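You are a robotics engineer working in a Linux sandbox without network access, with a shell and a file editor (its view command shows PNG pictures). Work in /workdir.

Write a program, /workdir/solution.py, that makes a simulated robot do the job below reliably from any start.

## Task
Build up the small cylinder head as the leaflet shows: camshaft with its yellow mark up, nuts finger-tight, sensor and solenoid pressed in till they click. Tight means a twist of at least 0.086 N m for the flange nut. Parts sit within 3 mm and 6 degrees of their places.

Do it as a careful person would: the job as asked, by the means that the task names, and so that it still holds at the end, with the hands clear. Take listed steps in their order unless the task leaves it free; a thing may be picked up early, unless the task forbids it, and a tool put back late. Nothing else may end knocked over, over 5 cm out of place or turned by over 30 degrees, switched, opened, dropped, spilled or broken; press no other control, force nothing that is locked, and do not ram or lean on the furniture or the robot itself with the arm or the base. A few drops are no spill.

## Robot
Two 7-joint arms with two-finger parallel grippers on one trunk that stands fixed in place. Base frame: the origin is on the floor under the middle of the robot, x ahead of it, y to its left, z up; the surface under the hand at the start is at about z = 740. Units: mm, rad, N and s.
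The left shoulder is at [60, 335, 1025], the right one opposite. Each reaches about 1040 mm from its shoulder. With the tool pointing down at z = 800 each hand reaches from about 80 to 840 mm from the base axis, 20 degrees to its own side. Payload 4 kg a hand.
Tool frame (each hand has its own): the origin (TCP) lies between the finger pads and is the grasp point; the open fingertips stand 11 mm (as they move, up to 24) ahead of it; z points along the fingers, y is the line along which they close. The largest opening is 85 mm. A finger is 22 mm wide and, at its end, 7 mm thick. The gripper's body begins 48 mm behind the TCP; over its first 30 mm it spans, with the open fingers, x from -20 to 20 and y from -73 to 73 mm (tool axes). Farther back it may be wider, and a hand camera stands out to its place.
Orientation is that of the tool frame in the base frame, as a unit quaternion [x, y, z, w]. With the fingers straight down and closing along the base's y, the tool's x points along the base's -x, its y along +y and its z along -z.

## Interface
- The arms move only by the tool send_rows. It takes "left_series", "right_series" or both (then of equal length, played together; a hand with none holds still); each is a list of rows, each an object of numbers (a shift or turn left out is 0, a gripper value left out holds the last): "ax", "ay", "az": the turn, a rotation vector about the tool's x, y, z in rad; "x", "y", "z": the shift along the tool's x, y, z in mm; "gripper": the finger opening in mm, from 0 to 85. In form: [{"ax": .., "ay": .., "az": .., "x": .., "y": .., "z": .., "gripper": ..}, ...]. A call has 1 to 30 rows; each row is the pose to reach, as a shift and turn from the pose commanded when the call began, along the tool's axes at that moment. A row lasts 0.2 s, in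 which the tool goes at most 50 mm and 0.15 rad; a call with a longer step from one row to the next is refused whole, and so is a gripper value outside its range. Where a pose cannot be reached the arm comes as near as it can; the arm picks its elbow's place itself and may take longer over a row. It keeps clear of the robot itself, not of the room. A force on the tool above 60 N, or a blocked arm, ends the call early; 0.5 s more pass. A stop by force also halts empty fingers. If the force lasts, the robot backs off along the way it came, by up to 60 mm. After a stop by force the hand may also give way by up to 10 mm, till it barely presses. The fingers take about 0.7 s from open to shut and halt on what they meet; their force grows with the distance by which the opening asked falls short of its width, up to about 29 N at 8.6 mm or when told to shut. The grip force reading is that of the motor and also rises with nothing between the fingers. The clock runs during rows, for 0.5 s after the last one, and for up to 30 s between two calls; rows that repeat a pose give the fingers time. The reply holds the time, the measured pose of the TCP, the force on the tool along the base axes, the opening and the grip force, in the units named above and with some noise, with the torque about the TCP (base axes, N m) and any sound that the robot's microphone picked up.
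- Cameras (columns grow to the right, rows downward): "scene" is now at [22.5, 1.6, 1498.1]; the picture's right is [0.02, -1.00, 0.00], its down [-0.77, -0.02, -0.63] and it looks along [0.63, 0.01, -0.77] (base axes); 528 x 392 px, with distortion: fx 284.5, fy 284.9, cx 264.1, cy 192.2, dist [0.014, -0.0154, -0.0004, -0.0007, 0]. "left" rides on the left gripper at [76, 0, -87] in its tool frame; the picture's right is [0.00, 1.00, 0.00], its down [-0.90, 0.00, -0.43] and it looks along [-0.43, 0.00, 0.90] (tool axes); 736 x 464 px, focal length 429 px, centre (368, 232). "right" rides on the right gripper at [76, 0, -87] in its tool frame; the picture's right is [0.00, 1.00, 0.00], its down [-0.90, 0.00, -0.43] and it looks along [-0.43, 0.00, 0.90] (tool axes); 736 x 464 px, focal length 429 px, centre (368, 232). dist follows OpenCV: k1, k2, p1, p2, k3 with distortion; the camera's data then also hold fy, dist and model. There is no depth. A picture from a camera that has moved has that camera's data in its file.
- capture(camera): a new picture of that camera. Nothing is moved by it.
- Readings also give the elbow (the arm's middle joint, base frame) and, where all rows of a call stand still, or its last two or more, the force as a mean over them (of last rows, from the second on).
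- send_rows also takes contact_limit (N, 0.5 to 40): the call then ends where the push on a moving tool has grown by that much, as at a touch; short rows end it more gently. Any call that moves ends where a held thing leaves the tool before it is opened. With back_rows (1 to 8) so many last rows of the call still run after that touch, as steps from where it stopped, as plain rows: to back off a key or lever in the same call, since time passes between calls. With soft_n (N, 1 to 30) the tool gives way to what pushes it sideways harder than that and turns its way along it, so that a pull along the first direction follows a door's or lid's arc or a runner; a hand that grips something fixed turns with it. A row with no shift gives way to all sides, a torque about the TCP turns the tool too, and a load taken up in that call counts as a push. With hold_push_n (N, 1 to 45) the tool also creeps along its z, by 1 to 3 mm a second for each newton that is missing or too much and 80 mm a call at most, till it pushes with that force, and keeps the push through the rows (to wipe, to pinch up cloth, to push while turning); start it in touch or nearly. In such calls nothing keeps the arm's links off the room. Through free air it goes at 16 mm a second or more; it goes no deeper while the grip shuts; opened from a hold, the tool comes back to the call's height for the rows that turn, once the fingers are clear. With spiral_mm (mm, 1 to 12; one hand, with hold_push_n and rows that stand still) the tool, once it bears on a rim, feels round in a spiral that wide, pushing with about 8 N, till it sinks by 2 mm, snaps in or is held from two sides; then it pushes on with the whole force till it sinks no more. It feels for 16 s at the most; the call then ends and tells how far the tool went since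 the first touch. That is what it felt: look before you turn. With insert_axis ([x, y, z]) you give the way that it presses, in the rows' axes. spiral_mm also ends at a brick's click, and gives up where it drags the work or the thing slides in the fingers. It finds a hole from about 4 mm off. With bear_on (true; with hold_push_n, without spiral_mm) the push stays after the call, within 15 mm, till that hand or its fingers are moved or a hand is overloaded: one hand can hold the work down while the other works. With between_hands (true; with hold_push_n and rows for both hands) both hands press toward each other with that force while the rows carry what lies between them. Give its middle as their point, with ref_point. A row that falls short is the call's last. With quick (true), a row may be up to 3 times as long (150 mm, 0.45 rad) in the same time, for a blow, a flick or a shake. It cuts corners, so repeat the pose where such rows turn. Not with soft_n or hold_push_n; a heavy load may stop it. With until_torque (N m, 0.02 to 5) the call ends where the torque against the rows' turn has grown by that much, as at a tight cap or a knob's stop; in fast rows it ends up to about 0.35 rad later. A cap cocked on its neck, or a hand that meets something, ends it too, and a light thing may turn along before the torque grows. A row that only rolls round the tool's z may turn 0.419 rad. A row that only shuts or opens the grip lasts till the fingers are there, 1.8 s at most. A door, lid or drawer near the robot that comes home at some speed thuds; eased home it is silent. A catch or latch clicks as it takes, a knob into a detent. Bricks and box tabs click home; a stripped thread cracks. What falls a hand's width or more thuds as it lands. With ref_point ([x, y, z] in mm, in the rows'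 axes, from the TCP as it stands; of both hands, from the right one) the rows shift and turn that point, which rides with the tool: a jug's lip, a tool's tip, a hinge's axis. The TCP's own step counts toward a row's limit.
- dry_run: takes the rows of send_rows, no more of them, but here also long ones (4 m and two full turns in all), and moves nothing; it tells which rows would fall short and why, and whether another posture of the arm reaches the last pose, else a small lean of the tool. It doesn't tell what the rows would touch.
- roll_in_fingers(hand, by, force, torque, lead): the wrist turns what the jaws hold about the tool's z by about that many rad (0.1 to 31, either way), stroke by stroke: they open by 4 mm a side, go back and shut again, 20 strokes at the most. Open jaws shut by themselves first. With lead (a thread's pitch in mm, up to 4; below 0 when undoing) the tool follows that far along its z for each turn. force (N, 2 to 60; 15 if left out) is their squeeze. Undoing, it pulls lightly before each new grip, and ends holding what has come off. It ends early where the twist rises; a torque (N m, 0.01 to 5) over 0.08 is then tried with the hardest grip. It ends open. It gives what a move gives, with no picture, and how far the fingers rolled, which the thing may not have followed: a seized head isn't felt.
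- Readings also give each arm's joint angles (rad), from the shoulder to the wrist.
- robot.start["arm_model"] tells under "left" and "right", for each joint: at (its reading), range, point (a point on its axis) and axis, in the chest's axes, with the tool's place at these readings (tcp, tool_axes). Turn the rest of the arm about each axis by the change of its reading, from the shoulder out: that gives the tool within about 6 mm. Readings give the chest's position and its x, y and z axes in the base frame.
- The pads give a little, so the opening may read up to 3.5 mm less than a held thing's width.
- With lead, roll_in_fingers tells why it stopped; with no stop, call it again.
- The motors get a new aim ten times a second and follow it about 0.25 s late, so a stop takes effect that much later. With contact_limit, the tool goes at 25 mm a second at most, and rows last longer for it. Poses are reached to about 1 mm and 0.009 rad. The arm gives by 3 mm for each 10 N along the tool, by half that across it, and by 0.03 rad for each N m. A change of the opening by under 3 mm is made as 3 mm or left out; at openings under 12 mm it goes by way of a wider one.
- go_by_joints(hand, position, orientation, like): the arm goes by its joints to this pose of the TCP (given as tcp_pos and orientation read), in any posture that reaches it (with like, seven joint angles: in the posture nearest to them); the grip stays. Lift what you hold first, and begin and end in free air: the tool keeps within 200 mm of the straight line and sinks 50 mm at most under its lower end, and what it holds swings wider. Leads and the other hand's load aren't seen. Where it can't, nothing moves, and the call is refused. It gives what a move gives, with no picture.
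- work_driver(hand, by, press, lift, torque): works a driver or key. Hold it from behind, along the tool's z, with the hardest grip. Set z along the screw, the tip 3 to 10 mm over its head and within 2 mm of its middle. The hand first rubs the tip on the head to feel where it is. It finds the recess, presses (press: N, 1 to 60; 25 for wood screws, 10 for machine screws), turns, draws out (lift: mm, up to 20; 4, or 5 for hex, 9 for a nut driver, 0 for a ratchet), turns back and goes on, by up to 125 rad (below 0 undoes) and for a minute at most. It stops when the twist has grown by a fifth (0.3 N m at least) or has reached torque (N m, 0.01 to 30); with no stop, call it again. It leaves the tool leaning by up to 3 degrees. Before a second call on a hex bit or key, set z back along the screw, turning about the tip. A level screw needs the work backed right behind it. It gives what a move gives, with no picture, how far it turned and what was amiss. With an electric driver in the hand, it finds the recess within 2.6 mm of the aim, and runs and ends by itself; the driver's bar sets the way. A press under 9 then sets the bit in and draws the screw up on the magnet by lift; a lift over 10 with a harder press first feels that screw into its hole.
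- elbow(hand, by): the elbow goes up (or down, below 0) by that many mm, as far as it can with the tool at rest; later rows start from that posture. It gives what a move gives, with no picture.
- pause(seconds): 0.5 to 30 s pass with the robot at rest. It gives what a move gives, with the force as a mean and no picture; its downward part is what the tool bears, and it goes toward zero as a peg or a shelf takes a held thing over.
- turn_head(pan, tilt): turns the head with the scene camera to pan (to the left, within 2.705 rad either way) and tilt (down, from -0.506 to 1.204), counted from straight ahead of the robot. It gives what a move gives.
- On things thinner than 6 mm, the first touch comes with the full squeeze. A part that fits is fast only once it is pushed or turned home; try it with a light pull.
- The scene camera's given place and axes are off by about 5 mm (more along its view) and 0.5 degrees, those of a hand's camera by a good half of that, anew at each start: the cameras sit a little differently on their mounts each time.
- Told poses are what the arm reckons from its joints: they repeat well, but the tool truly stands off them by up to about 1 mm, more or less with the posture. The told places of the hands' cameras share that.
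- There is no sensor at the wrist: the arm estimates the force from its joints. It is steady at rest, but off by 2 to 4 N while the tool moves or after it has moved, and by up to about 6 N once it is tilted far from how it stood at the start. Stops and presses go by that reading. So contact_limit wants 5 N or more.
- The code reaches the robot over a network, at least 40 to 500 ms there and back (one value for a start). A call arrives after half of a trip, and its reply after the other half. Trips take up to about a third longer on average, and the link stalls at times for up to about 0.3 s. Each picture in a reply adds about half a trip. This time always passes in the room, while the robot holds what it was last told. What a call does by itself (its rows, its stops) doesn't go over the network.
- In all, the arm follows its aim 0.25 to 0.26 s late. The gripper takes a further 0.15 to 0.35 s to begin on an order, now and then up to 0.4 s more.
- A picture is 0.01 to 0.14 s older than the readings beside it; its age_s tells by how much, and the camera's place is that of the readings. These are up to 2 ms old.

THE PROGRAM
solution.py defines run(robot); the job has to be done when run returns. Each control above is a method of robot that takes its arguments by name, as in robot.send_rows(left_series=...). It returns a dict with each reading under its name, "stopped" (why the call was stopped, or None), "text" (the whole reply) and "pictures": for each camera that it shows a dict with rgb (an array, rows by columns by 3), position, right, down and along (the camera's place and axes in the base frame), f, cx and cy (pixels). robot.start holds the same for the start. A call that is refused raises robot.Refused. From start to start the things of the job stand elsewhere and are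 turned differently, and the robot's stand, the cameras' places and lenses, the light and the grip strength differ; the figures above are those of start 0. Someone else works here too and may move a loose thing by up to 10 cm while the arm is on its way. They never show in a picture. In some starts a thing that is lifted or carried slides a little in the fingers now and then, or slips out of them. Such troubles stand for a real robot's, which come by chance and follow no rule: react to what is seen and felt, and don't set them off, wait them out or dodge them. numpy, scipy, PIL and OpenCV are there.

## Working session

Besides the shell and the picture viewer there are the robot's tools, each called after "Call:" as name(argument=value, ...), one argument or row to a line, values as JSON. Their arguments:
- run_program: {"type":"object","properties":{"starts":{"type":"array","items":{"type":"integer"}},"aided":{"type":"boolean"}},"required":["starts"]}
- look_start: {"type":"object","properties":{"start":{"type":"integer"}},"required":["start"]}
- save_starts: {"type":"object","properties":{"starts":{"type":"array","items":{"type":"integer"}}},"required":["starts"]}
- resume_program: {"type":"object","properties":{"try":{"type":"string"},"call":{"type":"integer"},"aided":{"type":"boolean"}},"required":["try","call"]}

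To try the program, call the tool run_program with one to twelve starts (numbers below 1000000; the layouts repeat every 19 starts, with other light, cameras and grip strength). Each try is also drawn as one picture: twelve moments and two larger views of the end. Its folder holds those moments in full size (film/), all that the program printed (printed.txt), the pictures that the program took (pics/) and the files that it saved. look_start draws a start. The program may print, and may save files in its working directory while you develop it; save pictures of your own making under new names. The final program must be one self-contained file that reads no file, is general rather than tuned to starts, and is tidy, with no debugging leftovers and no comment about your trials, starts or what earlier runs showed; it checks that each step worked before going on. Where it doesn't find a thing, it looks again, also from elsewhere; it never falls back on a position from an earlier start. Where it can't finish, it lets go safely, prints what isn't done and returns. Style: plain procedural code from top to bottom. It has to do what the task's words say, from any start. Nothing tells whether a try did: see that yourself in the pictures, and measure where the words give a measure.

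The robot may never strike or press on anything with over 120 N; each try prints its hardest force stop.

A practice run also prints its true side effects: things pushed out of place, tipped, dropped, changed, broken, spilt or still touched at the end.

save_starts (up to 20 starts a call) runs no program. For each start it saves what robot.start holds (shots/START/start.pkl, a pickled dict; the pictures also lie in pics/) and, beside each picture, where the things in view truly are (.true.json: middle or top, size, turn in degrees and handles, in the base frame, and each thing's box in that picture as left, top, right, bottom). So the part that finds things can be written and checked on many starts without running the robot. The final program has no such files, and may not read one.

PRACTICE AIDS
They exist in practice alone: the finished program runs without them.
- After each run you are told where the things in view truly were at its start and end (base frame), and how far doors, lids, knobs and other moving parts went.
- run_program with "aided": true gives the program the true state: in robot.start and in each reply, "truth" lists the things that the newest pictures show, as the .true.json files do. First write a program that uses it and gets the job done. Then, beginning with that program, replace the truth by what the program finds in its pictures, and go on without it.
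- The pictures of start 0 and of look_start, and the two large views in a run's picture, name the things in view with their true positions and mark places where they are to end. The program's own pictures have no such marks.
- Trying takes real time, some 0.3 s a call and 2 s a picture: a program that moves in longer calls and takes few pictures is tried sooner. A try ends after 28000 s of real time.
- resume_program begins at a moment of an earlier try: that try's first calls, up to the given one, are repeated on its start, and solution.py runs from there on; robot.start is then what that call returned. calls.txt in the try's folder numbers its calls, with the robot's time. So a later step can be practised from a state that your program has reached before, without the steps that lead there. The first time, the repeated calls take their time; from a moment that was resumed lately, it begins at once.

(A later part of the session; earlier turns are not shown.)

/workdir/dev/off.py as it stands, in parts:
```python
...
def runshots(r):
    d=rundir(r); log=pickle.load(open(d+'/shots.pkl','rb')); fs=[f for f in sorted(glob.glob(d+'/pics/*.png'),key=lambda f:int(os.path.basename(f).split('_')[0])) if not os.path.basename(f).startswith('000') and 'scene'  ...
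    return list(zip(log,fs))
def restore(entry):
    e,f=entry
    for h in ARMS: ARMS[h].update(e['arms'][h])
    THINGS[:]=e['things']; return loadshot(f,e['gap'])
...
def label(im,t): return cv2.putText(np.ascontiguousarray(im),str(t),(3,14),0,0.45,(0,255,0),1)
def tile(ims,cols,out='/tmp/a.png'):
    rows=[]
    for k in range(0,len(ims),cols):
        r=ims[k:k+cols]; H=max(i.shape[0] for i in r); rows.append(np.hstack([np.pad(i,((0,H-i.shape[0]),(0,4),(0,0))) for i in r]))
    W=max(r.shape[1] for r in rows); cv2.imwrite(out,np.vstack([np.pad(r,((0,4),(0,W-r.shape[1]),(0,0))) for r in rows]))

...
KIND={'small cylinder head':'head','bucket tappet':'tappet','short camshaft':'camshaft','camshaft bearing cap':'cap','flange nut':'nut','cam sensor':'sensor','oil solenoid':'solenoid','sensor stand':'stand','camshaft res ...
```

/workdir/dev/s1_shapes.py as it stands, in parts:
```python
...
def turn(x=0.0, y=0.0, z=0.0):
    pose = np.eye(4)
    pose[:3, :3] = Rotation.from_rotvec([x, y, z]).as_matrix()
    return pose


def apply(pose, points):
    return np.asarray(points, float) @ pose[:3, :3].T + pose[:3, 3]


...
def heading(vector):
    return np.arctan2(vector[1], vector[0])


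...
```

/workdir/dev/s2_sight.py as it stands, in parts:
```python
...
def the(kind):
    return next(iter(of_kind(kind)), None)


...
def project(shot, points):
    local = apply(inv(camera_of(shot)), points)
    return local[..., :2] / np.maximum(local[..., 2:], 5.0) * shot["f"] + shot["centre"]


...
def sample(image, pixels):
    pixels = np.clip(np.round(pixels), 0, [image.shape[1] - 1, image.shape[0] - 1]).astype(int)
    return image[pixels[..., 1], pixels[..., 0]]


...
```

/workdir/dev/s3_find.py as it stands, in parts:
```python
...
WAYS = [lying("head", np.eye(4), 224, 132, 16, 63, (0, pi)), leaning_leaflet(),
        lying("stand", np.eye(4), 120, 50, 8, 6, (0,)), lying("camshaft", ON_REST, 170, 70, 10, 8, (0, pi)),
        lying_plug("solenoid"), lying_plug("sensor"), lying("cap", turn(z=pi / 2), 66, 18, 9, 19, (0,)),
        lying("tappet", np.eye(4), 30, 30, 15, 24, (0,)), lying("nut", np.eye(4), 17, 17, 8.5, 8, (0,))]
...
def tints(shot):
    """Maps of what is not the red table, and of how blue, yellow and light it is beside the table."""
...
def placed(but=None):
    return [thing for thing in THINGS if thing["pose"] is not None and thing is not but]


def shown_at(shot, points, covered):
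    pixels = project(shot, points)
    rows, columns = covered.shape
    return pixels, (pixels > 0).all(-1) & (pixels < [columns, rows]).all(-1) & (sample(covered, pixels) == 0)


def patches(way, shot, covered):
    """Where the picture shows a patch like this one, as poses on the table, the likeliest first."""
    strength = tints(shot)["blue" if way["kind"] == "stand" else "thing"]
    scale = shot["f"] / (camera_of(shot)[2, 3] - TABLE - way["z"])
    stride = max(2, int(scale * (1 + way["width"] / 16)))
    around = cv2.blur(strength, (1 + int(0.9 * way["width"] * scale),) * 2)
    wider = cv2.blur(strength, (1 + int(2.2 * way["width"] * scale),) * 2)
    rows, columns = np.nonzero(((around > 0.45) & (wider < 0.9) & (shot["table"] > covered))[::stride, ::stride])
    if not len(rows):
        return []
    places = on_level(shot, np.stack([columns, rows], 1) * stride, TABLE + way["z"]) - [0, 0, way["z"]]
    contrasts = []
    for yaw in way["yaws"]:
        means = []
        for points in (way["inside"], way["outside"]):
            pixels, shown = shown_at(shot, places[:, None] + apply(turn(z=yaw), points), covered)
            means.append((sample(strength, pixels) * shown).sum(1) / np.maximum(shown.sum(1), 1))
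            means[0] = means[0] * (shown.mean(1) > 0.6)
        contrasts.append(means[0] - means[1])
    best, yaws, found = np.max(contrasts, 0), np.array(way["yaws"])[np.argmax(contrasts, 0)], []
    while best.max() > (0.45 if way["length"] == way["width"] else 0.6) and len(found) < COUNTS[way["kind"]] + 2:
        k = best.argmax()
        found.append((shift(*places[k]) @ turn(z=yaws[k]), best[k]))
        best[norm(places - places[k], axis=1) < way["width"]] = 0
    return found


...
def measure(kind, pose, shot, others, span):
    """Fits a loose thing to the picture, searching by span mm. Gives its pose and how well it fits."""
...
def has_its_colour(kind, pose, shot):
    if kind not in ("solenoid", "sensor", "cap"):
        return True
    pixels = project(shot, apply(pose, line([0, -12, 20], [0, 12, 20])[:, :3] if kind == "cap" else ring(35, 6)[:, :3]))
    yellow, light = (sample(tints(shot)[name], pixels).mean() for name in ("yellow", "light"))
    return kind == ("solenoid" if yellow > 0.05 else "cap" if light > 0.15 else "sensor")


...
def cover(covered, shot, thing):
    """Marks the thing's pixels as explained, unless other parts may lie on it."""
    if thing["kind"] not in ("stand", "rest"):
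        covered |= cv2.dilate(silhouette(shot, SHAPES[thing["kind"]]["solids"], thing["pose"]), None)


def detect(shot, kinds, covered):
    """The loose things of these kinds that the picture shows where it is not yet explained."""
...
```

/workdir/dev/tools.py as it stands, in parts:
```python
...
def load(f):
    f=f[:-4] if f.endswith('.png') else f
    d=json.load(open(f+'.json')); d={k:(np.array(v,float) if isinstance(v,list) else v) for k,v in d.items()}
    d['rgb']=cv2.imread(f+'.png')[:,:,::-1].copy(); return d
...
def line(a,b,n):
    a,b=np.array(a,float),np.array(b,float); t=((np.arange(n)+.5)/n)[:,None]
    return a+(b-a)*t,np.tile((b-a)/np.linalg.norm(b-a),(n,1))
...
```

```bash
cd /workdir; for d in runs/012_*; do echo "== $d"; grep -h "LANDED\|SKIP\|NOT TAKEN\|HIGH\|Error\|left the tool" $d/log.txt | grep -v "reply" | sed 's/LANDED //' | cut -c1-120; done; grep -h " carry " runs/012_*/log.txt | awk '{print $3, $7, $9}' | tr '\n' ';' | cut -c1-1500
```

```text
== runs/012_start200
 123.3 tappet from [482.12 -67.31 774.44] []
 340.2 nut from [602.76 120.95 885.62] [[[578 80 804] 134 0]]
 413.4 nut from [499.93 91.85 885.94] [[[500 74 809] 38 16]]
 492.6 nut from [500.25 91.22 886.04] [[[471 85 805] 91 90]]
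 569.7 nut from [497.46 92.37 886.33] [[[511 33 748] -118 101]]
 663.2 sensor from [470.47 175.54 842.16] [[[392 197 752] 39 93]]
 696.4 SKIP solenoid
== runs/012_start201
 105.4 NOT TAKEN nut
 111.3 NOT TAKEN nut
 155.0 cap from [406.79 132.31 815.25] [[[409 123 749] 25 90]]
 190.8 SKIP cap
 235.9 tappet from [510.85 -189.31 779.45] [[[474 -223 755] -104 90]]
 359.3 tappet from [495.42 65.59 837.75] [[[494 128 752] -177 180]]
 442.8 tappet from [522.88 -94.1 846.75] [[[565 -137 755] -91 90]]
 477.3 SKIP sensor
 525.2 camshaft from [556.76 0.3 894.86] [[[598 30 758] -86 10]]
== runs/012_start202
  83.2 SKIP solenoid
 112.8 nut from [457.49 -4.23 779.84] [[[394 -11 748] 25 101]]
 171.1 tappet from [609.72 -68.45 795.95] [[[669 -123 755] -99 90]]
 232.4 tappet from [585.68 11.92 830.77] [[[585 13 821] 32 64]]
 306.7 tappet from [585.01 11.91 846.38] [[[703 -79 755] -33 90] [[583 13 819] 15 49]]
 381.9 camshaft from [600.13 92.22 877.65] [[[600 81 846] 82 22]]
== runs/012_start203
 102.1 SKIP solenoid
 131.5 nut from [562.25 -136.98 838.91] [[[542 -163 748] 22 90]]
 197.5 tappet from [462.17 -145.12 776.22] [[[465 -211 752] -44 0]]
 259.6 tappet from [612.43 -5.49 845.31] [[[577 -13 813] -96 90]]
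 328.9 tappet from [612.94 -5.81 830.36] [[[593 -45 813] 42 90] [[573 -10 813] -112 90]]
 407.3 camshaft from [618.99 -34.14 876.99] [[[615 -18 839] -77 7]]
== runs/012_start204
 120.6 tappet from [592.56 -219.39 774.1] [[[599 -228 752] 142 0]]
 361.7 nut from [595.8 93.06 886.06] [[[602 75 809] 3 30]]
 443.6 nut from [595.88 93.21 885.81] [[[651 20 748] 161 101] [[586 77 805] 56 90]]
 525.8 nut from [596.26 93.36 886.38] [[[600 30 748] 132 90]]
 566.3 SKIP nut
 609.8 sensor from [515.61 128.22 842.61] [[[528 108 830] 157 20]]
 641.0 SKIP solenoid
== runs/012_start205
 127.7 tappet from [407.97 42.6 851.49] [[[356 -3 752] -64 0]]
 401.1 nut from [486.65 53.3 886.02] [[[538 -103 747] -52 90]]
 471.7 nut from [479.53 69.05 886.27] [[[504 61 804] -150 0]]
 549.9 nut from [480.45 69.12 885.78] [[[496 37 804] 28 0]]
 630.7 nut from [479.42 70.22 886.53] [[[493 51 804] 30 0] [[497 35 804] 28 0]]
 683.3 NOT TAKEN sensor
 683.3 SKIP solenoid
== runs/012_start206
 133.1 nut from [548.81 -135.49 858.47] [[[636 -191 747] 38 90]]
 195.9 nut from [446.71 -137.49 790.92] []
 195.9 SKIP cap
 195.9 SKIP cap
 230.0 tappet from [435.83 -248.94 773.18] []
 311.7 tappet from [552.11 -56.58 845.85] []
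 353.0 tappet from [529.49 49.79 851.66] []
 353.0 SKIP sensor
 353.0 SKIP camshaft
== runs/012_start207
 121.3 tappet from [439.28 137.49 798.45] [[[396 130 752] -78 0]]
 200.2 SKIP camshaft
 250.7 SKIP cap
 289.6 nut from [583.81 -7.23 885.11] [[[586 -44 810] -47 0]]
 361.0 nut from [536.96 121.29 886.25] [[[497 114 804] -78 6]]
 430.3 nut from [582.27 8.64 884.44] [[[586 -10 804] 123 0]]
 467.3 SKIP nut
 467.3 SKIP sensor
 467.3 SKIP solenoid
== runs/012_start208
 115.5    HIGH CARRY
 208.9 nut from [546.94 -30.66 838.27] [[[533 -68 746] 124 0]]
 279.9 tappet from [552.5 -35.83 821.99] [[[554 -112 752] -134 0]]
 347.2 tappet from [533.09 9.87 845.99] [[[107 -183 61] -143 90]]
 434.3 tappet from [532.47 9.97 829.24] [[[537 6 824] -94 59]]
 489.9    HIGH CARRY
== runs/012_start209
 119.7 tappet from [476.28 -63.27 814.92] [[[466 -110 752] 56 0]]
 365.6 nut from [527.16 27.06 884.86] [[[504 4 805] -174 90]]
 438.8 nut from [525.69 10.3 884.68] [[[543 -110 747] 129 90]]
 499.9 nut from [528.8 26.65 884.91] [[[536 9 805] -162 90]]
 577.3 nut from [533.48 11.82 885.09] [[[524 -49 748] 160 101]]
 608.0 SKIP sensor
 608.0 SKIP solenoid
24 48.15 0.15;23 48.17 0.3;31 18.43 0;25 0 0;18 0 0;15 0 0;25 0 0.17;24 0 0.18;21 0 0.18;40 0 1.34;22 0 0;25 48.84 0;34 48.85 0;17 20.86 0;17 21.61 0.12;36 18.1 0;24 0 0.04;25 20.96 0;23 20.96 0;18 20.96 0;34 22.88 0.01;19 0 0;30 20.99 0.03;17 21 0;23 20.99 0;29 17.73 0.28;31 20.98 0.21;17 20.98 0.22;28 18.19 0;22 0 0;17 0 0;29 0 1.1;30 0 1.29;16 0 1.19;34 0 0.06;17 21.24 0;18 21.24 0.04;31 23.23 0;28 0 0;19 0 0;19 0 0.1;33 0 0.1;17 0 0.1;24 0 0.1;19 0 0;23 0 0;31 21.1 0;34 21.1 0.72;28 21.33 0.08;23 21.34 0;16 21.22 0;27 21.19 0;24 0 0;26 0 0;15 0 0.03;15 0 0;12 0 0.02;31 21.38 0;16 21.38 0;28 21.38 0;38 21.47 0.06;27 21.47 0.05;23 17.93 0.09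;29 0 0;21 0 0;22 0 0.01;18 0 0.01;17 0 0.02;22 0 0.98;
```

```bash
cd /workdir; grep -v "settled\|head <\|shot" runs/012_start206/log.txt | cut -c1-220 | head -40; echo; grep -v "settled\|head <\|shot" runs/012_start201/log.txt | cut -c1-220 | sed -n '3,16p'; echo;  grep -v "settled\|head <\|shot" runs/012_start207/log.txt | cut -c1-220 | sed -n '1,9p'; grep -B4 -A6 HIGH runs/012_start208/log.txt | cut -c1-200
```

```text
  18.3    things hea[537 -29]0.81
  40.7 calibrated left [-1.19 -0.06 -1.88] [-0.18 0.38 -0.19] head [532.45 -32.18 740.1] -78.15 views [-0.16 0.02 0.01 0.17 0.04 0.1 -0.01 -0.06 -0.1]
  40.7 score 0.89
  49.4    things
  58.1    things tap[419 -12]0.56
  83.1 calibrated right [-0.47 1 3.75] [-0.3 -0.07 0.12] head [532.54 -32.3 739.9] -78.16 views [0.03 0.06 0.04 0.04 -0.03 -0.01 -0.07 -0.03 -0.04]
  83.1 score 0.89
  90.2    things sta[648 -284]0.69 sen[529 -225]0.57 tap[727 -298]0.75 tap[541 -315]0.61 nut[714 -206]0.61 nut[695 -423]0.84 nut[664 -100]0.77
  97.2    things sol[481 -234]0.56 sen[529 -225]0.68 tap[541 -315]0.71 tap[445 -363]0.60 tap[420 -12]0.67 nut[435 -317]0.70
  97.2 MODE 0
 107.6    hover [-0.35 -0.24 0.01] <[0.38 -0.19 0.01] [5.39 0 -0]> 0.85
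 114.1    felt <[0.43 -0.5 1.67] [0.4 -0.04 0.16]> p=[713.4 -205.2 765.9] F=[-0.3 1.7 0] T=[-0.27 -0.08 -0.18] gap=27.2 gf=0.2 j7=0.801
 117.9    shut p=[713.9 -205.6 767.4] F=[-0.9 1.8 -0.6] T=[-0.23 -0.07 -0.08] gap=13.3 gf=32.7 j7=0.81
 119.7    held <[-0.32 0.01 0.01] [-0.02 -0.06 0.02]> 0.56 <[-0.06 0.01 -0.37] [-0.02 -0.08 0.02]> 0.56
 119.7    bring over 2.02 27
 119.7    carry 19 [560 -170] top 0 worst 0
 121.9 DEVDROP nut 11 19 <[558.38 -165.9 819] [-110.05 -0.02 -0.01]>
 125.9 LOST nut p=[548.9 -135.1 885.9] F=[0.3 1.7 -0.3] T=[-0.14 0.09 -0.06] gap=22.0 gf=0.1 j7=0.63
 133.1    things
 133.1 LANDED nut from [548.81 -135.49 858.47] [[[636 -191 747] 38 90]]
 173.3    hover [-0.34 0.23 0.02] <[-0.15 -0.38 0.02] [-13.11 0 0]> 0.85
 177.3    felt <[0.35 0.4 0.6] [-0.18 -0.16 -0.03]> p=[435 -316.9 767] F=[-0.1 1 -0.6] T=[-0.26 0.01 0.03] gap=26.8 gf=0.0 j7=0.538
 181.2    shut p=[434.4 -317.2 767] F=[0.9 0.9 -0.8] T=[-0.18 0.23 -0.14] gap=13.3 gf=32.8 j7=0.539
 182.9    held <[-0.47 -0.01 -0.01] [-0.04 -0.02 0]> 0.61 <[-0.08 -0.02 -0.58] [-0.05 -0.07 0.01]> 0.63
 182.9    bring over 2.03 27
 182.9    carry 23 [450 -90] top 0 worst 0
 184.8 DEVDROP nut 10 23 <[444.41 -169.93 774] [-111.79 -0.01 -0]>
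 188.6 LOST nut p=[446.9 -137.2 817.9] F=[0.4 1.1 -0.4] T=[-0.21 0.13 -0.13] gap=22.4 gf=0.1 j7=0.307
 195.9    things
 195.9 LANDED nut from [446.71 -137.49 790.92] []
 195.9 SKIP cap
 195.9 SKIP cap
 205.6    hover [-0.25 0.21 0] <[-0.27 -0.18 0] [0.06 -0 -0]> 0.57
 211.8    felt <[-0.21 0.15 -0.27] [-0.45 0.1 0.07]> p=[445.3 -362.7 779.4] F=[-0.5 0 0.1] T=[0.06 -0.02 -0.06] gap=44.5 gf=0.1 j7=1.34
 215.9    shut p=[445.3 -362.6 778.9] F=[-0.9 -0.4 0] T=[0.1 -0.1 -0.08] gap=29.6 gf=32.9 j7=1.328
 217.6    held <[-0.14 -0.08 -0.06] [-0 -0.19 -0]> 0.72 <[-0.02 -0.09 -0.24] [-0 -0.15 0.01]> 0.73
 217.6    bring over 2.06 44
 217.6    carry 31 [420 -60] top 21.1 worst 0
 220.9    reply right stopped in row 9 (right hand): the held thing left the tool |  p=[435.7 -248.7 812] F=[-0.4 0 0.9] T=[0.06 -0.14 -0.1] gap=0.0 gf=26.1 j7=1.08
 220.9 LOST tappet p=[435.7 -248.7 812] F=[-0.4 0 0.9] T=[0.06 -0.14 -0.1] gap=0.0 gf=26.1 j7=1.08

  39.4 score 0.84
  47.5    things
  54.3    things cam[404 340]0.65 cap[356 52]0.89 tap[352 184]0.38 nut[563 155]0.34
  80.6 calibrated right [1.09 0.43 2.67] [0.2 0.3 -0.09] head [494.34 -15.72 740.22] -80.34 views [0.07 -0.25 -0.29 -0.05 -0.06 0.09 -0.03 0.31 0.23]
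  80.6 score 0.81
  88.1    things sta[560 -240]0.67 tap[625 -259]0.48 tap[536 -347]0.37 nut[585 -419]0.69 nut[487 -303]0.71
  95.0    things sta[560 -242]0.56 sol[509 -512]0.41 tap[535 -349]0.67 tap[462 -405]0.58 nut[487 -304]0.62 nut[431 -264]0.57 nut[404 -335]0.63 nut[587 -423]0.44 nut[321 -88]0.40
  95.0 MODE 0
 105.4    hover [-0.82 -5.32 0.01] <[3.98 3.63 0.01] [1.23 0 -0]> 0.16
 105.4 NOT TAKEN nut
 111.3    hover [-0.93 -4.98 0.02] <[3.84 3.29 0.02] [0.41 0 -0]> 0.16
 111.3 NOT TAKEN nut
 129.4    hover [-0.01 0.34 0.25] <[-0.15 -0.3 0.25] [0.03 0.01 -0]> 0.9
 136.2    felt <[-0.01 0.12 -0.06] [0.35 0.03 0.11]> p=[355.7 51.9 762.8] F=[-1 0.3 0.5] T=[0.13 -0.27 0.04] gap=80.4 gf=0.0 j7=-1.778

  17.4    things hea[552 61]0.71
  36.2 calibrated left [-2.98 2.69 -1.34] [-0.24 -0.02 0.21] head [545.84 65.4 740.24] -92.01 views [-0.07 0.02 0 0.07 0.05 0.09 0 -0.08 -0.07]
  36.2 score 0.81
  42.4    things cap[499 248]0.77 tap[649 0]0.35 nut[637 -47]0.66
  49.7    things cap[499 248]0.60 cap[549 449]0.59 tap[393 130]0.37 nut[431 18]0.66
  73.6 calibrated right [-1.51 1.81 -3.15] [-0.24 0.01 0.03] head [545.96 64.58 739.8] -92.11 views [0.07 0.11 0.09 0.08 -0.07 -0.01 -0.15 -0.04 -0.1]
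  73.6 score 0.88
  80.3    things sen[599 -189]0.50 tap[650 -1]0.65 nut[500 -255]0.36 nut[637 -47]0.81
  86.9    things sol[485 -266]0.42 tap[359 -251]0.43 tap[566 -438]0.71 nut[359 -202]0.75 nut[506 -95]0.49 nut[431 18]0.82
 113.9    shut p=[530.6 -272.9 766.4] F=[-0.1 -0.6 3] T=[0.46 0.04 0.22] gap=23.9 gf=39.8 j7=1.703
 115.5       shot 12 left
 115.5    held <[-0.16 0.02 0.06] [-0.03 -0.28 -0]> 0.65 <[-0.12 0.02 0.25] [-0.02 -0.14 -0]> 0.65
 115.5    bring over 0.39 37
 115.5    HIGH CARRY
 118.8    refused True 0 it found no way there; nothing moved
 118.8    refused True 110 it found no way there; nothing moved
 118.8    refused True 200 it found no way there; nothing moved
 130.8       shot 13 left
 130.8    held <[-0.02 -0.04 0.02] [0 0.08 0.04]> 0.6 <[-0.03 -0.04 0.02] [0 0.07 0.05]> 0.6
 130.8    head <[1.16 0.1 0.63] [0.02 -0.07 0.09]> 0.68
--
 488.2    shut p=[614.7 371.7 799.6] F=[1.4 1 -0.4] T=[0.11 0.25 0.18] gap=23.7 gf=39.6 j7=-1.881
 489.9       shot 48 left
 489.9    held <[0.36 -0.1 0.3] [0.13 0.27 0]> 0.53 <[0.21 -0.08 0.53] [0.13 0.09 -0]> 0.55
 489.9    bring over 0.43 37
 489.9    HIGH CARRY
 503.8       shot 49 left
 503.8    held <[-0.05 0.12 0.1] [-0.16 -0.12 0]> 0.56 <[-0.15 0.12 0.23] [-0.16 -0.24 0]> 0.56
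 503.8    head <[-0.16 0.1 -0.31] [-0.01 0.01 -0.02]> 0.76
 507.6    settled <[0.12 0.42 0.74] [-0.07 0.17 -0.26]>
 507.6       shot 50 left
 507.6    held <[-0.05 0.01 0.06] [0.04 -0.08 -0]> 0.54 <[-0.1 0.01 0.13] [0.04 -0.14 -0]> 0.54
```

```bash
cd /workdir; python3 - <<'E'
import sys; sys.path.insert(0,'/workdir/dev')
from off import *
ims=[]
for r,k in (('206',4),('207',4),('201',5)):
    S=runshots('/workdir/runs/012_start'+r); s=restore(S[k]); tints(s)
    ims+= [label(s['rgb'][:,:,::-1],r), np.dstack([s['thing']*255,s['thing']*255,np.maximum(s['thing']*255,s['table']*80)]).astype(np.uint8)]
tile(ims,2)
E
```

```text
(no output)
```

View /tmp/a.png

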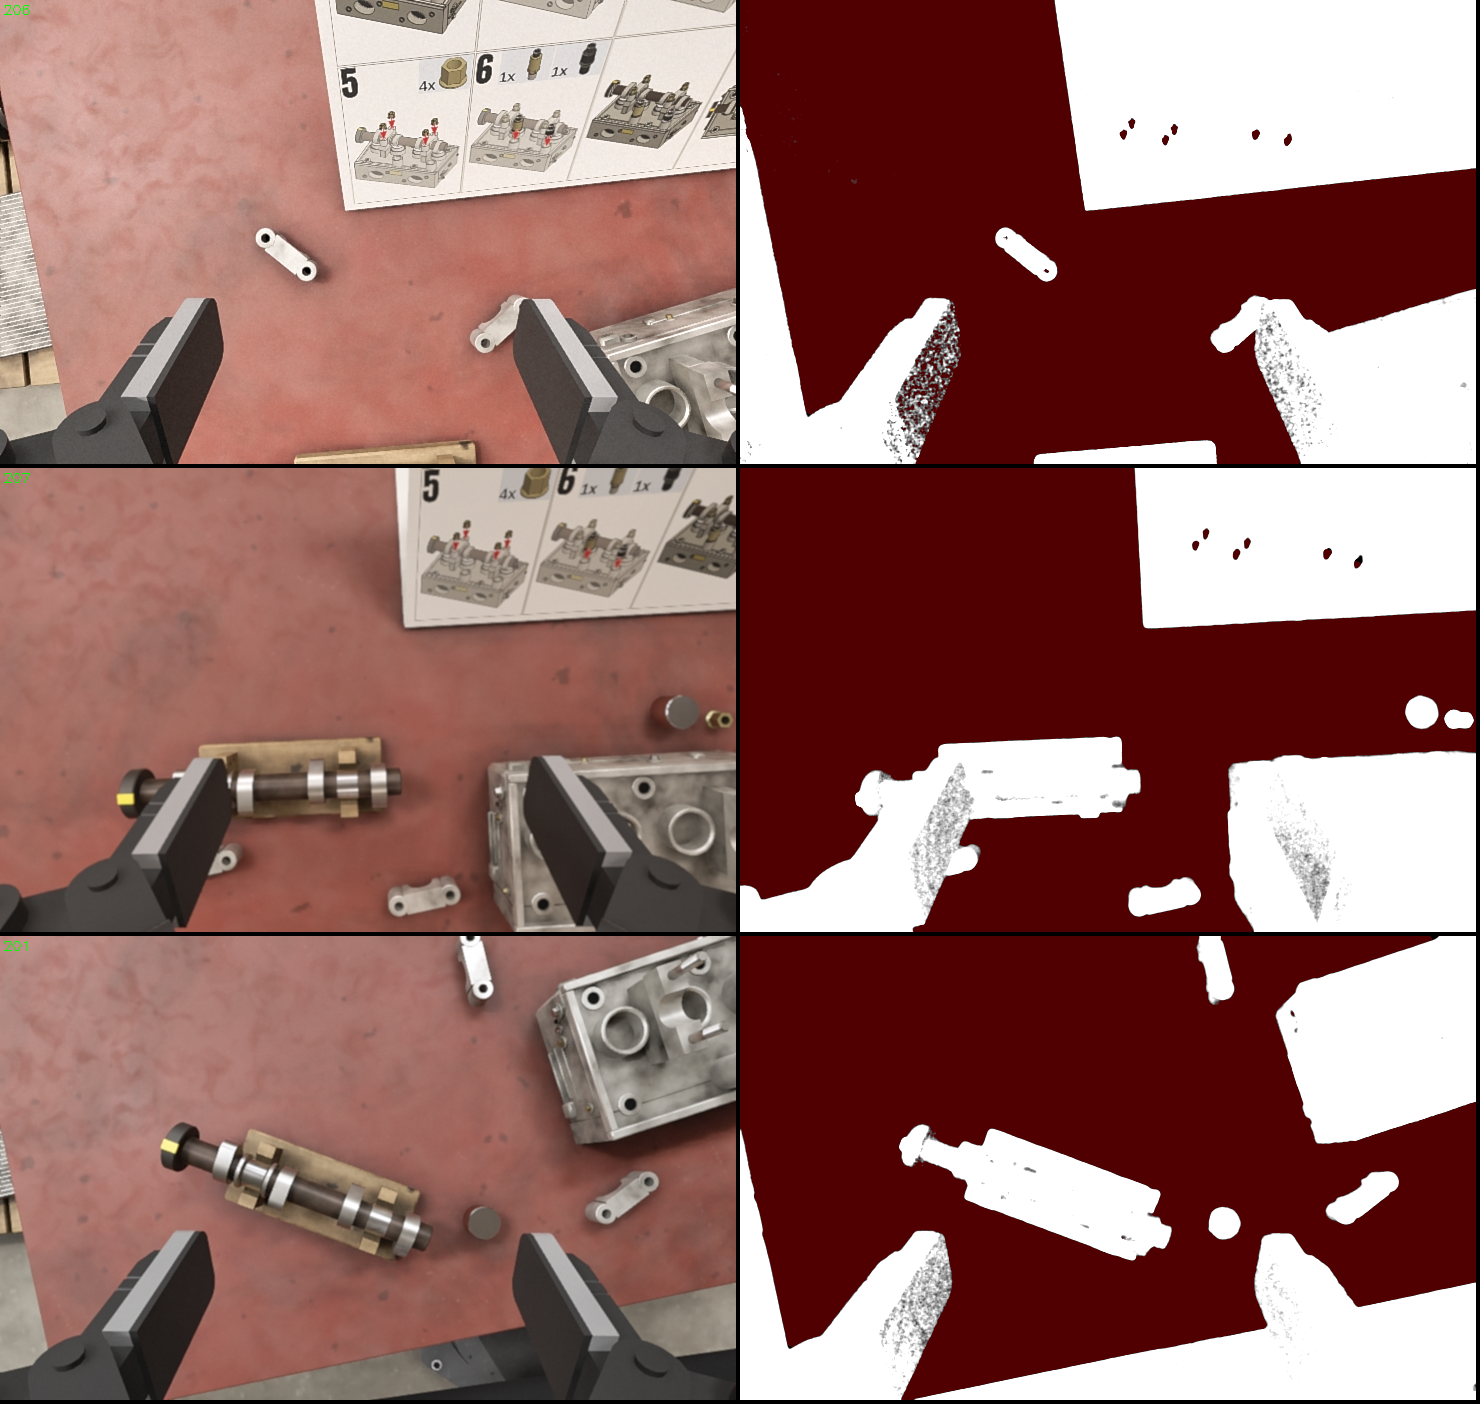

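```bash
cd /workdir; python3 - <<'E'
import sys; sys.path.insert(0,'/workdir/dev')
from off import *
for d in sorted(glob.glob('runs/012_*')):
    S=runshots(d); s=restore(S[4]); L=the('leaflet')
    tr=[t for e,f in S for t in e['truth'] if t['name']=='leaflet']
    print(d[-3:],L and (apply(L['pose'],[0,127,0]).round(),np.degrees(heading(L['pose'][:3,0])).round(),round(L['score'],2),round(L['contrast'],2)),tr and (tr[0]['centre'],tr[0]['yaw']))
S=runshots('/workdir/runs/012_start206')
for k in (4,5):
  s=restore(S[k]); cov=s['covered'].copy()
  for t in placed(): cover(cov,s,t)
  for w in WAYS:
    if w['kind'] in('cap','camshaft'):
      for p,c in patches(w,s,cov):
        pose,sc=max((measure(w['kind'],p@turn(z=a)@w['pose'],s,[],3+w['length']/14) for a in w['turns']),key=lambda f:f[1])
        print(k,w['kind'],p[:2,3].round(),round(c,2),round(sc,2),has_its_colour(w['kind'],pose,s))
        if w['kind']=='cap':
            px=project(s,apply(pose,line([0,-12,20],[0,12,20])[:,:3])); print([sample(tints(s)[n],px).mean() for n in('yellow','light')])
tile([s['rgb'][:,:,::-1],np.dstack([s['thing']*255,cov*100,s['table']*80]).astype(np.uint8)],2)
E
```

```text
200 (array([863., 200., 740.]), np.float64(-91.0), 0.79, np.float64(1.0)) ([861.0, 200.0, 849.0], -91.0)
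201 (array([794.,  46., 740.]), np.float64(-85.0), 0.83, np.float64(1.0)) ([794.0, 49.0, 849.0], -85.0)
202 (array([863., -37., 740.]), np.float64(-105.0), 0.81, np.float64(1.0)) ([862.0, -37.0, 849.0], -105.0)
203 (array([928.,  55., 740.]), np.float64(-169.0), 0.57, np.float64(1.0)) ([871.0, -44.0, 849.0], -81.0)
204 (array([973., 154., 740.]), np.float64(-83.0), 0.92, np.float64(1.0)) ([971.0, 153.0, 849.0], -83.0)
205 (array([777.,  25., 740.]), np.float64(-92.0), 0.85, np.float64(1.0)) ([776.0, 26.0, 849.0], -92.0)
206 (array([848.,  91., 740.]), np.float64(-89.0), 0.85, np.float64(1.0)) ([845.0, 91.0, 849.0], -88.0)
207 (array([876.,  24., 740.]), np.float64(-92.0), 0.88, np.float64(1.0)) ([871.0, 28.0, 849.0], -92.0)
208 (array([914.,  11., 740.]), np.float64(-79.0), 0.96, np.float64(1.0)) ([912.0, 6.0, 849.0], -80.0)
209 (array([937.,   3., 740.]), np.float64(-101.0), 0.92, np.float64(1.0)) ([936.0, 3.0, 849.0], -101.0)
5 cap [434. 196.] 0.61 0.33 False
[np.float32(0.052500054), np.float32(-0.35773903)]
5 cap [422. 332.] 0.61 0.4 False
[np.float32(0.16656695), np.float32(-0.066989854)]
```

View /tmp/a.png

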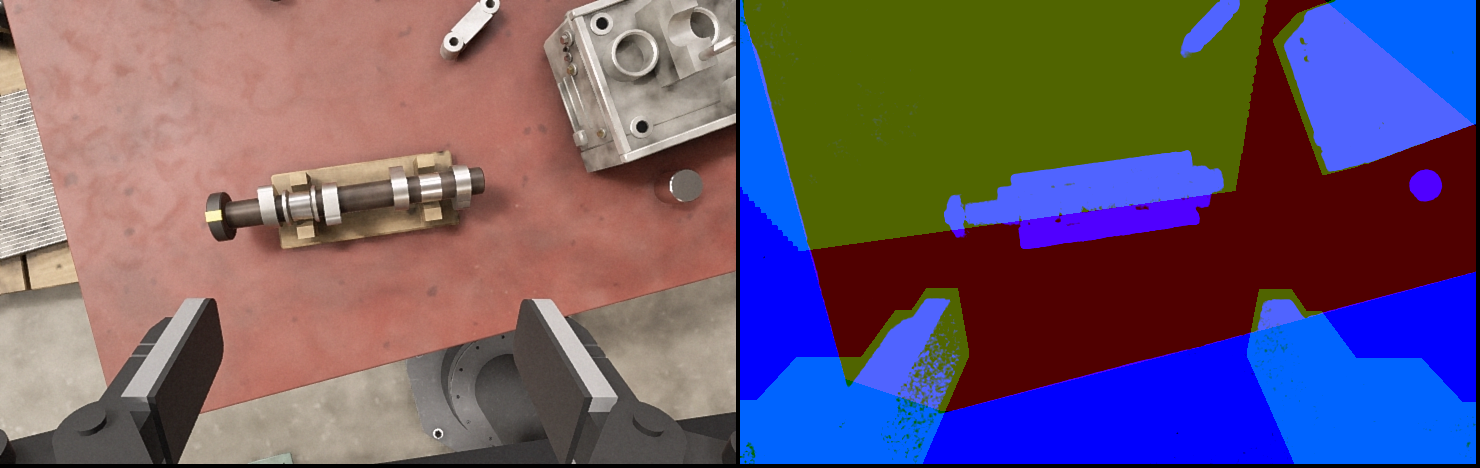

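```bash
cd /workdir; python3 - <<'E'
import sys; sys.path.insert(0,'/workdir/dev')
from off import *
ims=[]
for d in sorted(glob.glob('runs/012_*')):
    S=runshots(d); s=restore(S[0]); cov=s['covered'].copy(); w=WAYS[1]; o=[]
    detect(s,['head'],cov)
    for p,c in patches(w,s,cov):
        pose,sc=measure('leaflet',p@w['pose'],s,[],3+w['length']/14)
        px,sh=shown_at(s,apply(pose@inv(w['pose']),w['inside']),cov)
        o.append('%s %d c%.2f s%.2f l%.2f shown%.2f'%(pose[:2,3].round(),np.degrees(heading(pose[:3,0])),c,sc,np.median(sample(s['light'],px[sh])),sh.mean()))
    print(d[-3:],' | '.join(o))
    if d[-3:] in('203','206'): ims.append(s['rgb'][:,:,::-1])
tile(ims,2)
E
```

```text
200 [736. 202.] -91 c1.00 s0.79 l0.62 shown0.96 | [928. 489.] -158 c0.85 s0.55 l0.58 shown0.63
201 [668.  36.] -85 c1.00 s0.83 l0.71 shown0.96 | [849. 286.] -166 c0.78 s0.25 l0.62 shown0.81
202 [741.  -3.] -105 c1.00 s0.81 l0.67 shown0.93 | [747. 369.] 76 c0.67 s0.31 l0.11 shown0.70
203 [904. 180.] -169 c1.00 s0.57 l0.64 shown0.63 | [744. -64.] -80 c1.00 s0.98 l0.65 shown0.81 | [727. 123.] -162 c0.66 s0.23 l0.47 shown0.52
204 [847. 139.] -83 c1.00 s0.92 l0.58 shown0.81 | [989. 411.] -159 c0.82 s0.60 l0.53 shown0.67 | [684. 478.] -103 c0.62 s0.25 l-0.04 shown0.74
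205 [650.  29.] -92 c1.00 s0.85 l0.71 shown1.00 | [853. 272.] -170 c0.79 s0.59 l0.71 shown0.78
206 [721.  88.] -88 c1.00 s0.85 l0.68 shown0.93 | [903. 351.] -164 c0.72 s0.67 l0.65 shown0.78 | [441. 365.] -90 c0.65 s0.37 l0.06 shown0.59
207 [749.  28.] -91 c1.00 s0.88 l0.69 shown0.89 | [949. 264.] -173 c0.89 s0.28 l0.69 shown0.59 | [774. 227.] -167 c0.62 s0.15 l0.33 shown0.63
208 [789. -12.] -79 c1.00 s0.96 l0.66 shown0.78 | [942. 244.] -165 c0.94 s0.61 l0.65 shown0.59 | [606. 482.] 104 c0.76 s0.26 l-0.15 shown0.48
209 [812.  28.] -101 c1.00 s0.92 l0.64 shown0.78 | [ 789. -120.] -97 c0.69 s0.32 l0.63 shown0.70 | [888. 239.] 176 c0.61 s0.20 l0.13 shown0.67
```

View /tmp/a.png

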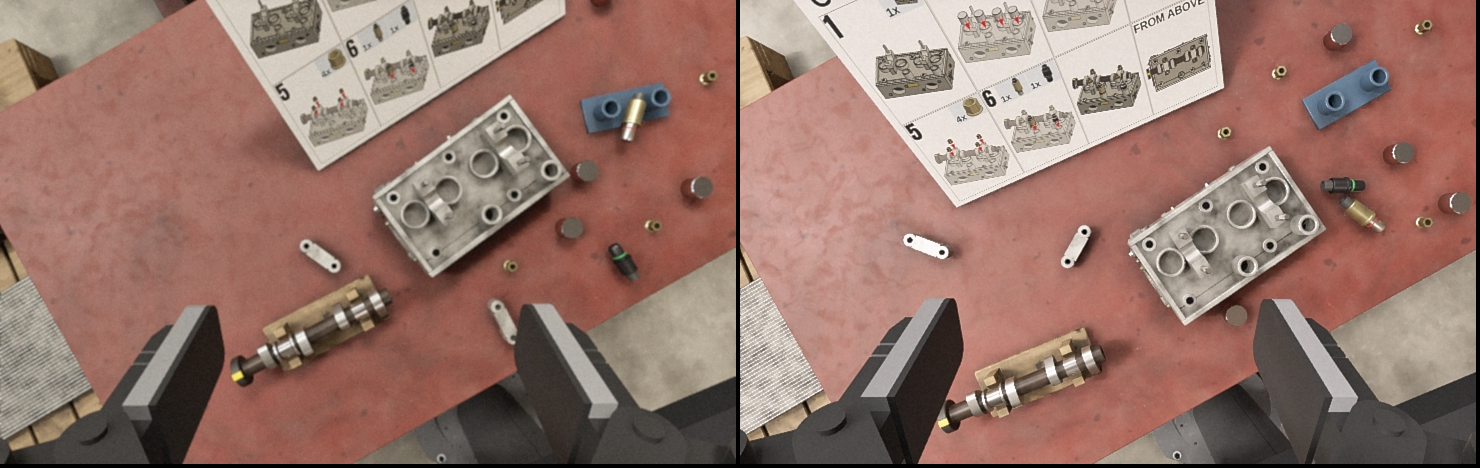

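```bash
cd /workdir/dev; cat > tests/cases.py <<'E'
import sys; sys.path.insert(0,'/workdir/dev')
import off
from off import *
CASES=[]
for d in sorted(glob.glob('/workdir/runs/012_*')):
    if os.path.exists(d+'/cases.pkl'):
        S=runshots(d)
        for c in pickle.load(open(d+'/cases.pkl','rb')):
            c['S']=S[c['first']:c['first']+5]; c['run']=d[-3:]
            tr=[t for e,f in c['S'][1:] for t in e['truth'] if KIND[t['name']]==c['kind']]
            c['truth']=min(tr[::-1],key=lambda t:norm(t['centre']-c['at'])) if tr else None
            if c['at'][2]>700: CASES.append(c)
def shots_of(c):
    return [restore(e) for e in c['S']]
E
python3 - <<'E'
import sys; sys.path.insert(0,'/workdir/dev/tests')
from cases import *
ims=[]
for n,c in enumerate(CASES):
    if c['kind']!='tappet': continue
    ss=shots_of(c)
    for k in (0,1,3):
        s=ss[k]; u=project(s,c['at']).astype(int); r=45 if k else 30
        im=np.pad(s['rgb'][:,:,::-1],((200,200),(200,200),(0,0)))[u[1]+200-r:u[1]+200+r,u[0]+200-r:u[0]+200+r]
        ims.append(label(cv2.resize(im,(120,120),interpolation=cv2.INTER_CUBIC),'%d t%s'%(n,c['truth']['tilt']) if k==0 else ''))
        if k==0:
            t=np.pad(tints(s)['thing'],200)[u[1]+200-r:u[1]+200+r,u[0]+200-r:u[0]+200+r]; ims.append(cv2.resize(np.dstack([t*255]*3).astype(np.uint8),(120,120)))
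tile(ims,12); print(len(CASES),[(n,c['kind'][:3],int(c['at'][2])) for n,c in enumerate(CASES)])
E
```

```text
43 [(0, 'nut', 804), (1, 'nut', 809), (2, 'nut', 805), (3, 'nut', 748), (4, 'sen', 752), (5, 'cap', 749), (6, 'tap', 755), (7, 'tap', 752), (8, 'tap', 755), (9, 'cam', 758), (10, 'nut', 748), (11, 'tap', 755), (12, 'tap', 821), (13, 'tap', 755), (14, 'cam', 846), (15, 'nut', 748), (16, 'tap', 752), (17, 'tap', 813), (18, 'tap', 813), (19, 'cam', 839), (20, 'tap', 752), (21, 'nut', 809), (22, 'nut', 748), (23, 'nut', 748), (24, 'sen', 830), (25, 'tap', 752), (26, 'nut', 747), (27, 'nut', 804), (28, 'nut', 804), (29, 'nut', 804), (30, 'nut', 747), (31, 'tap', 752), (32, 'nut', 810), (33, 'nut', 804), (34, 'nut', 804), (35, 'nut', 746), (36, 'tap', 752), (37, 'tap', 824), (38, 'tap', 752), (39, 'nut', 805), (40, 'nut', 747), (41, 'nut', 805), (42, 'nut', 748)]
```

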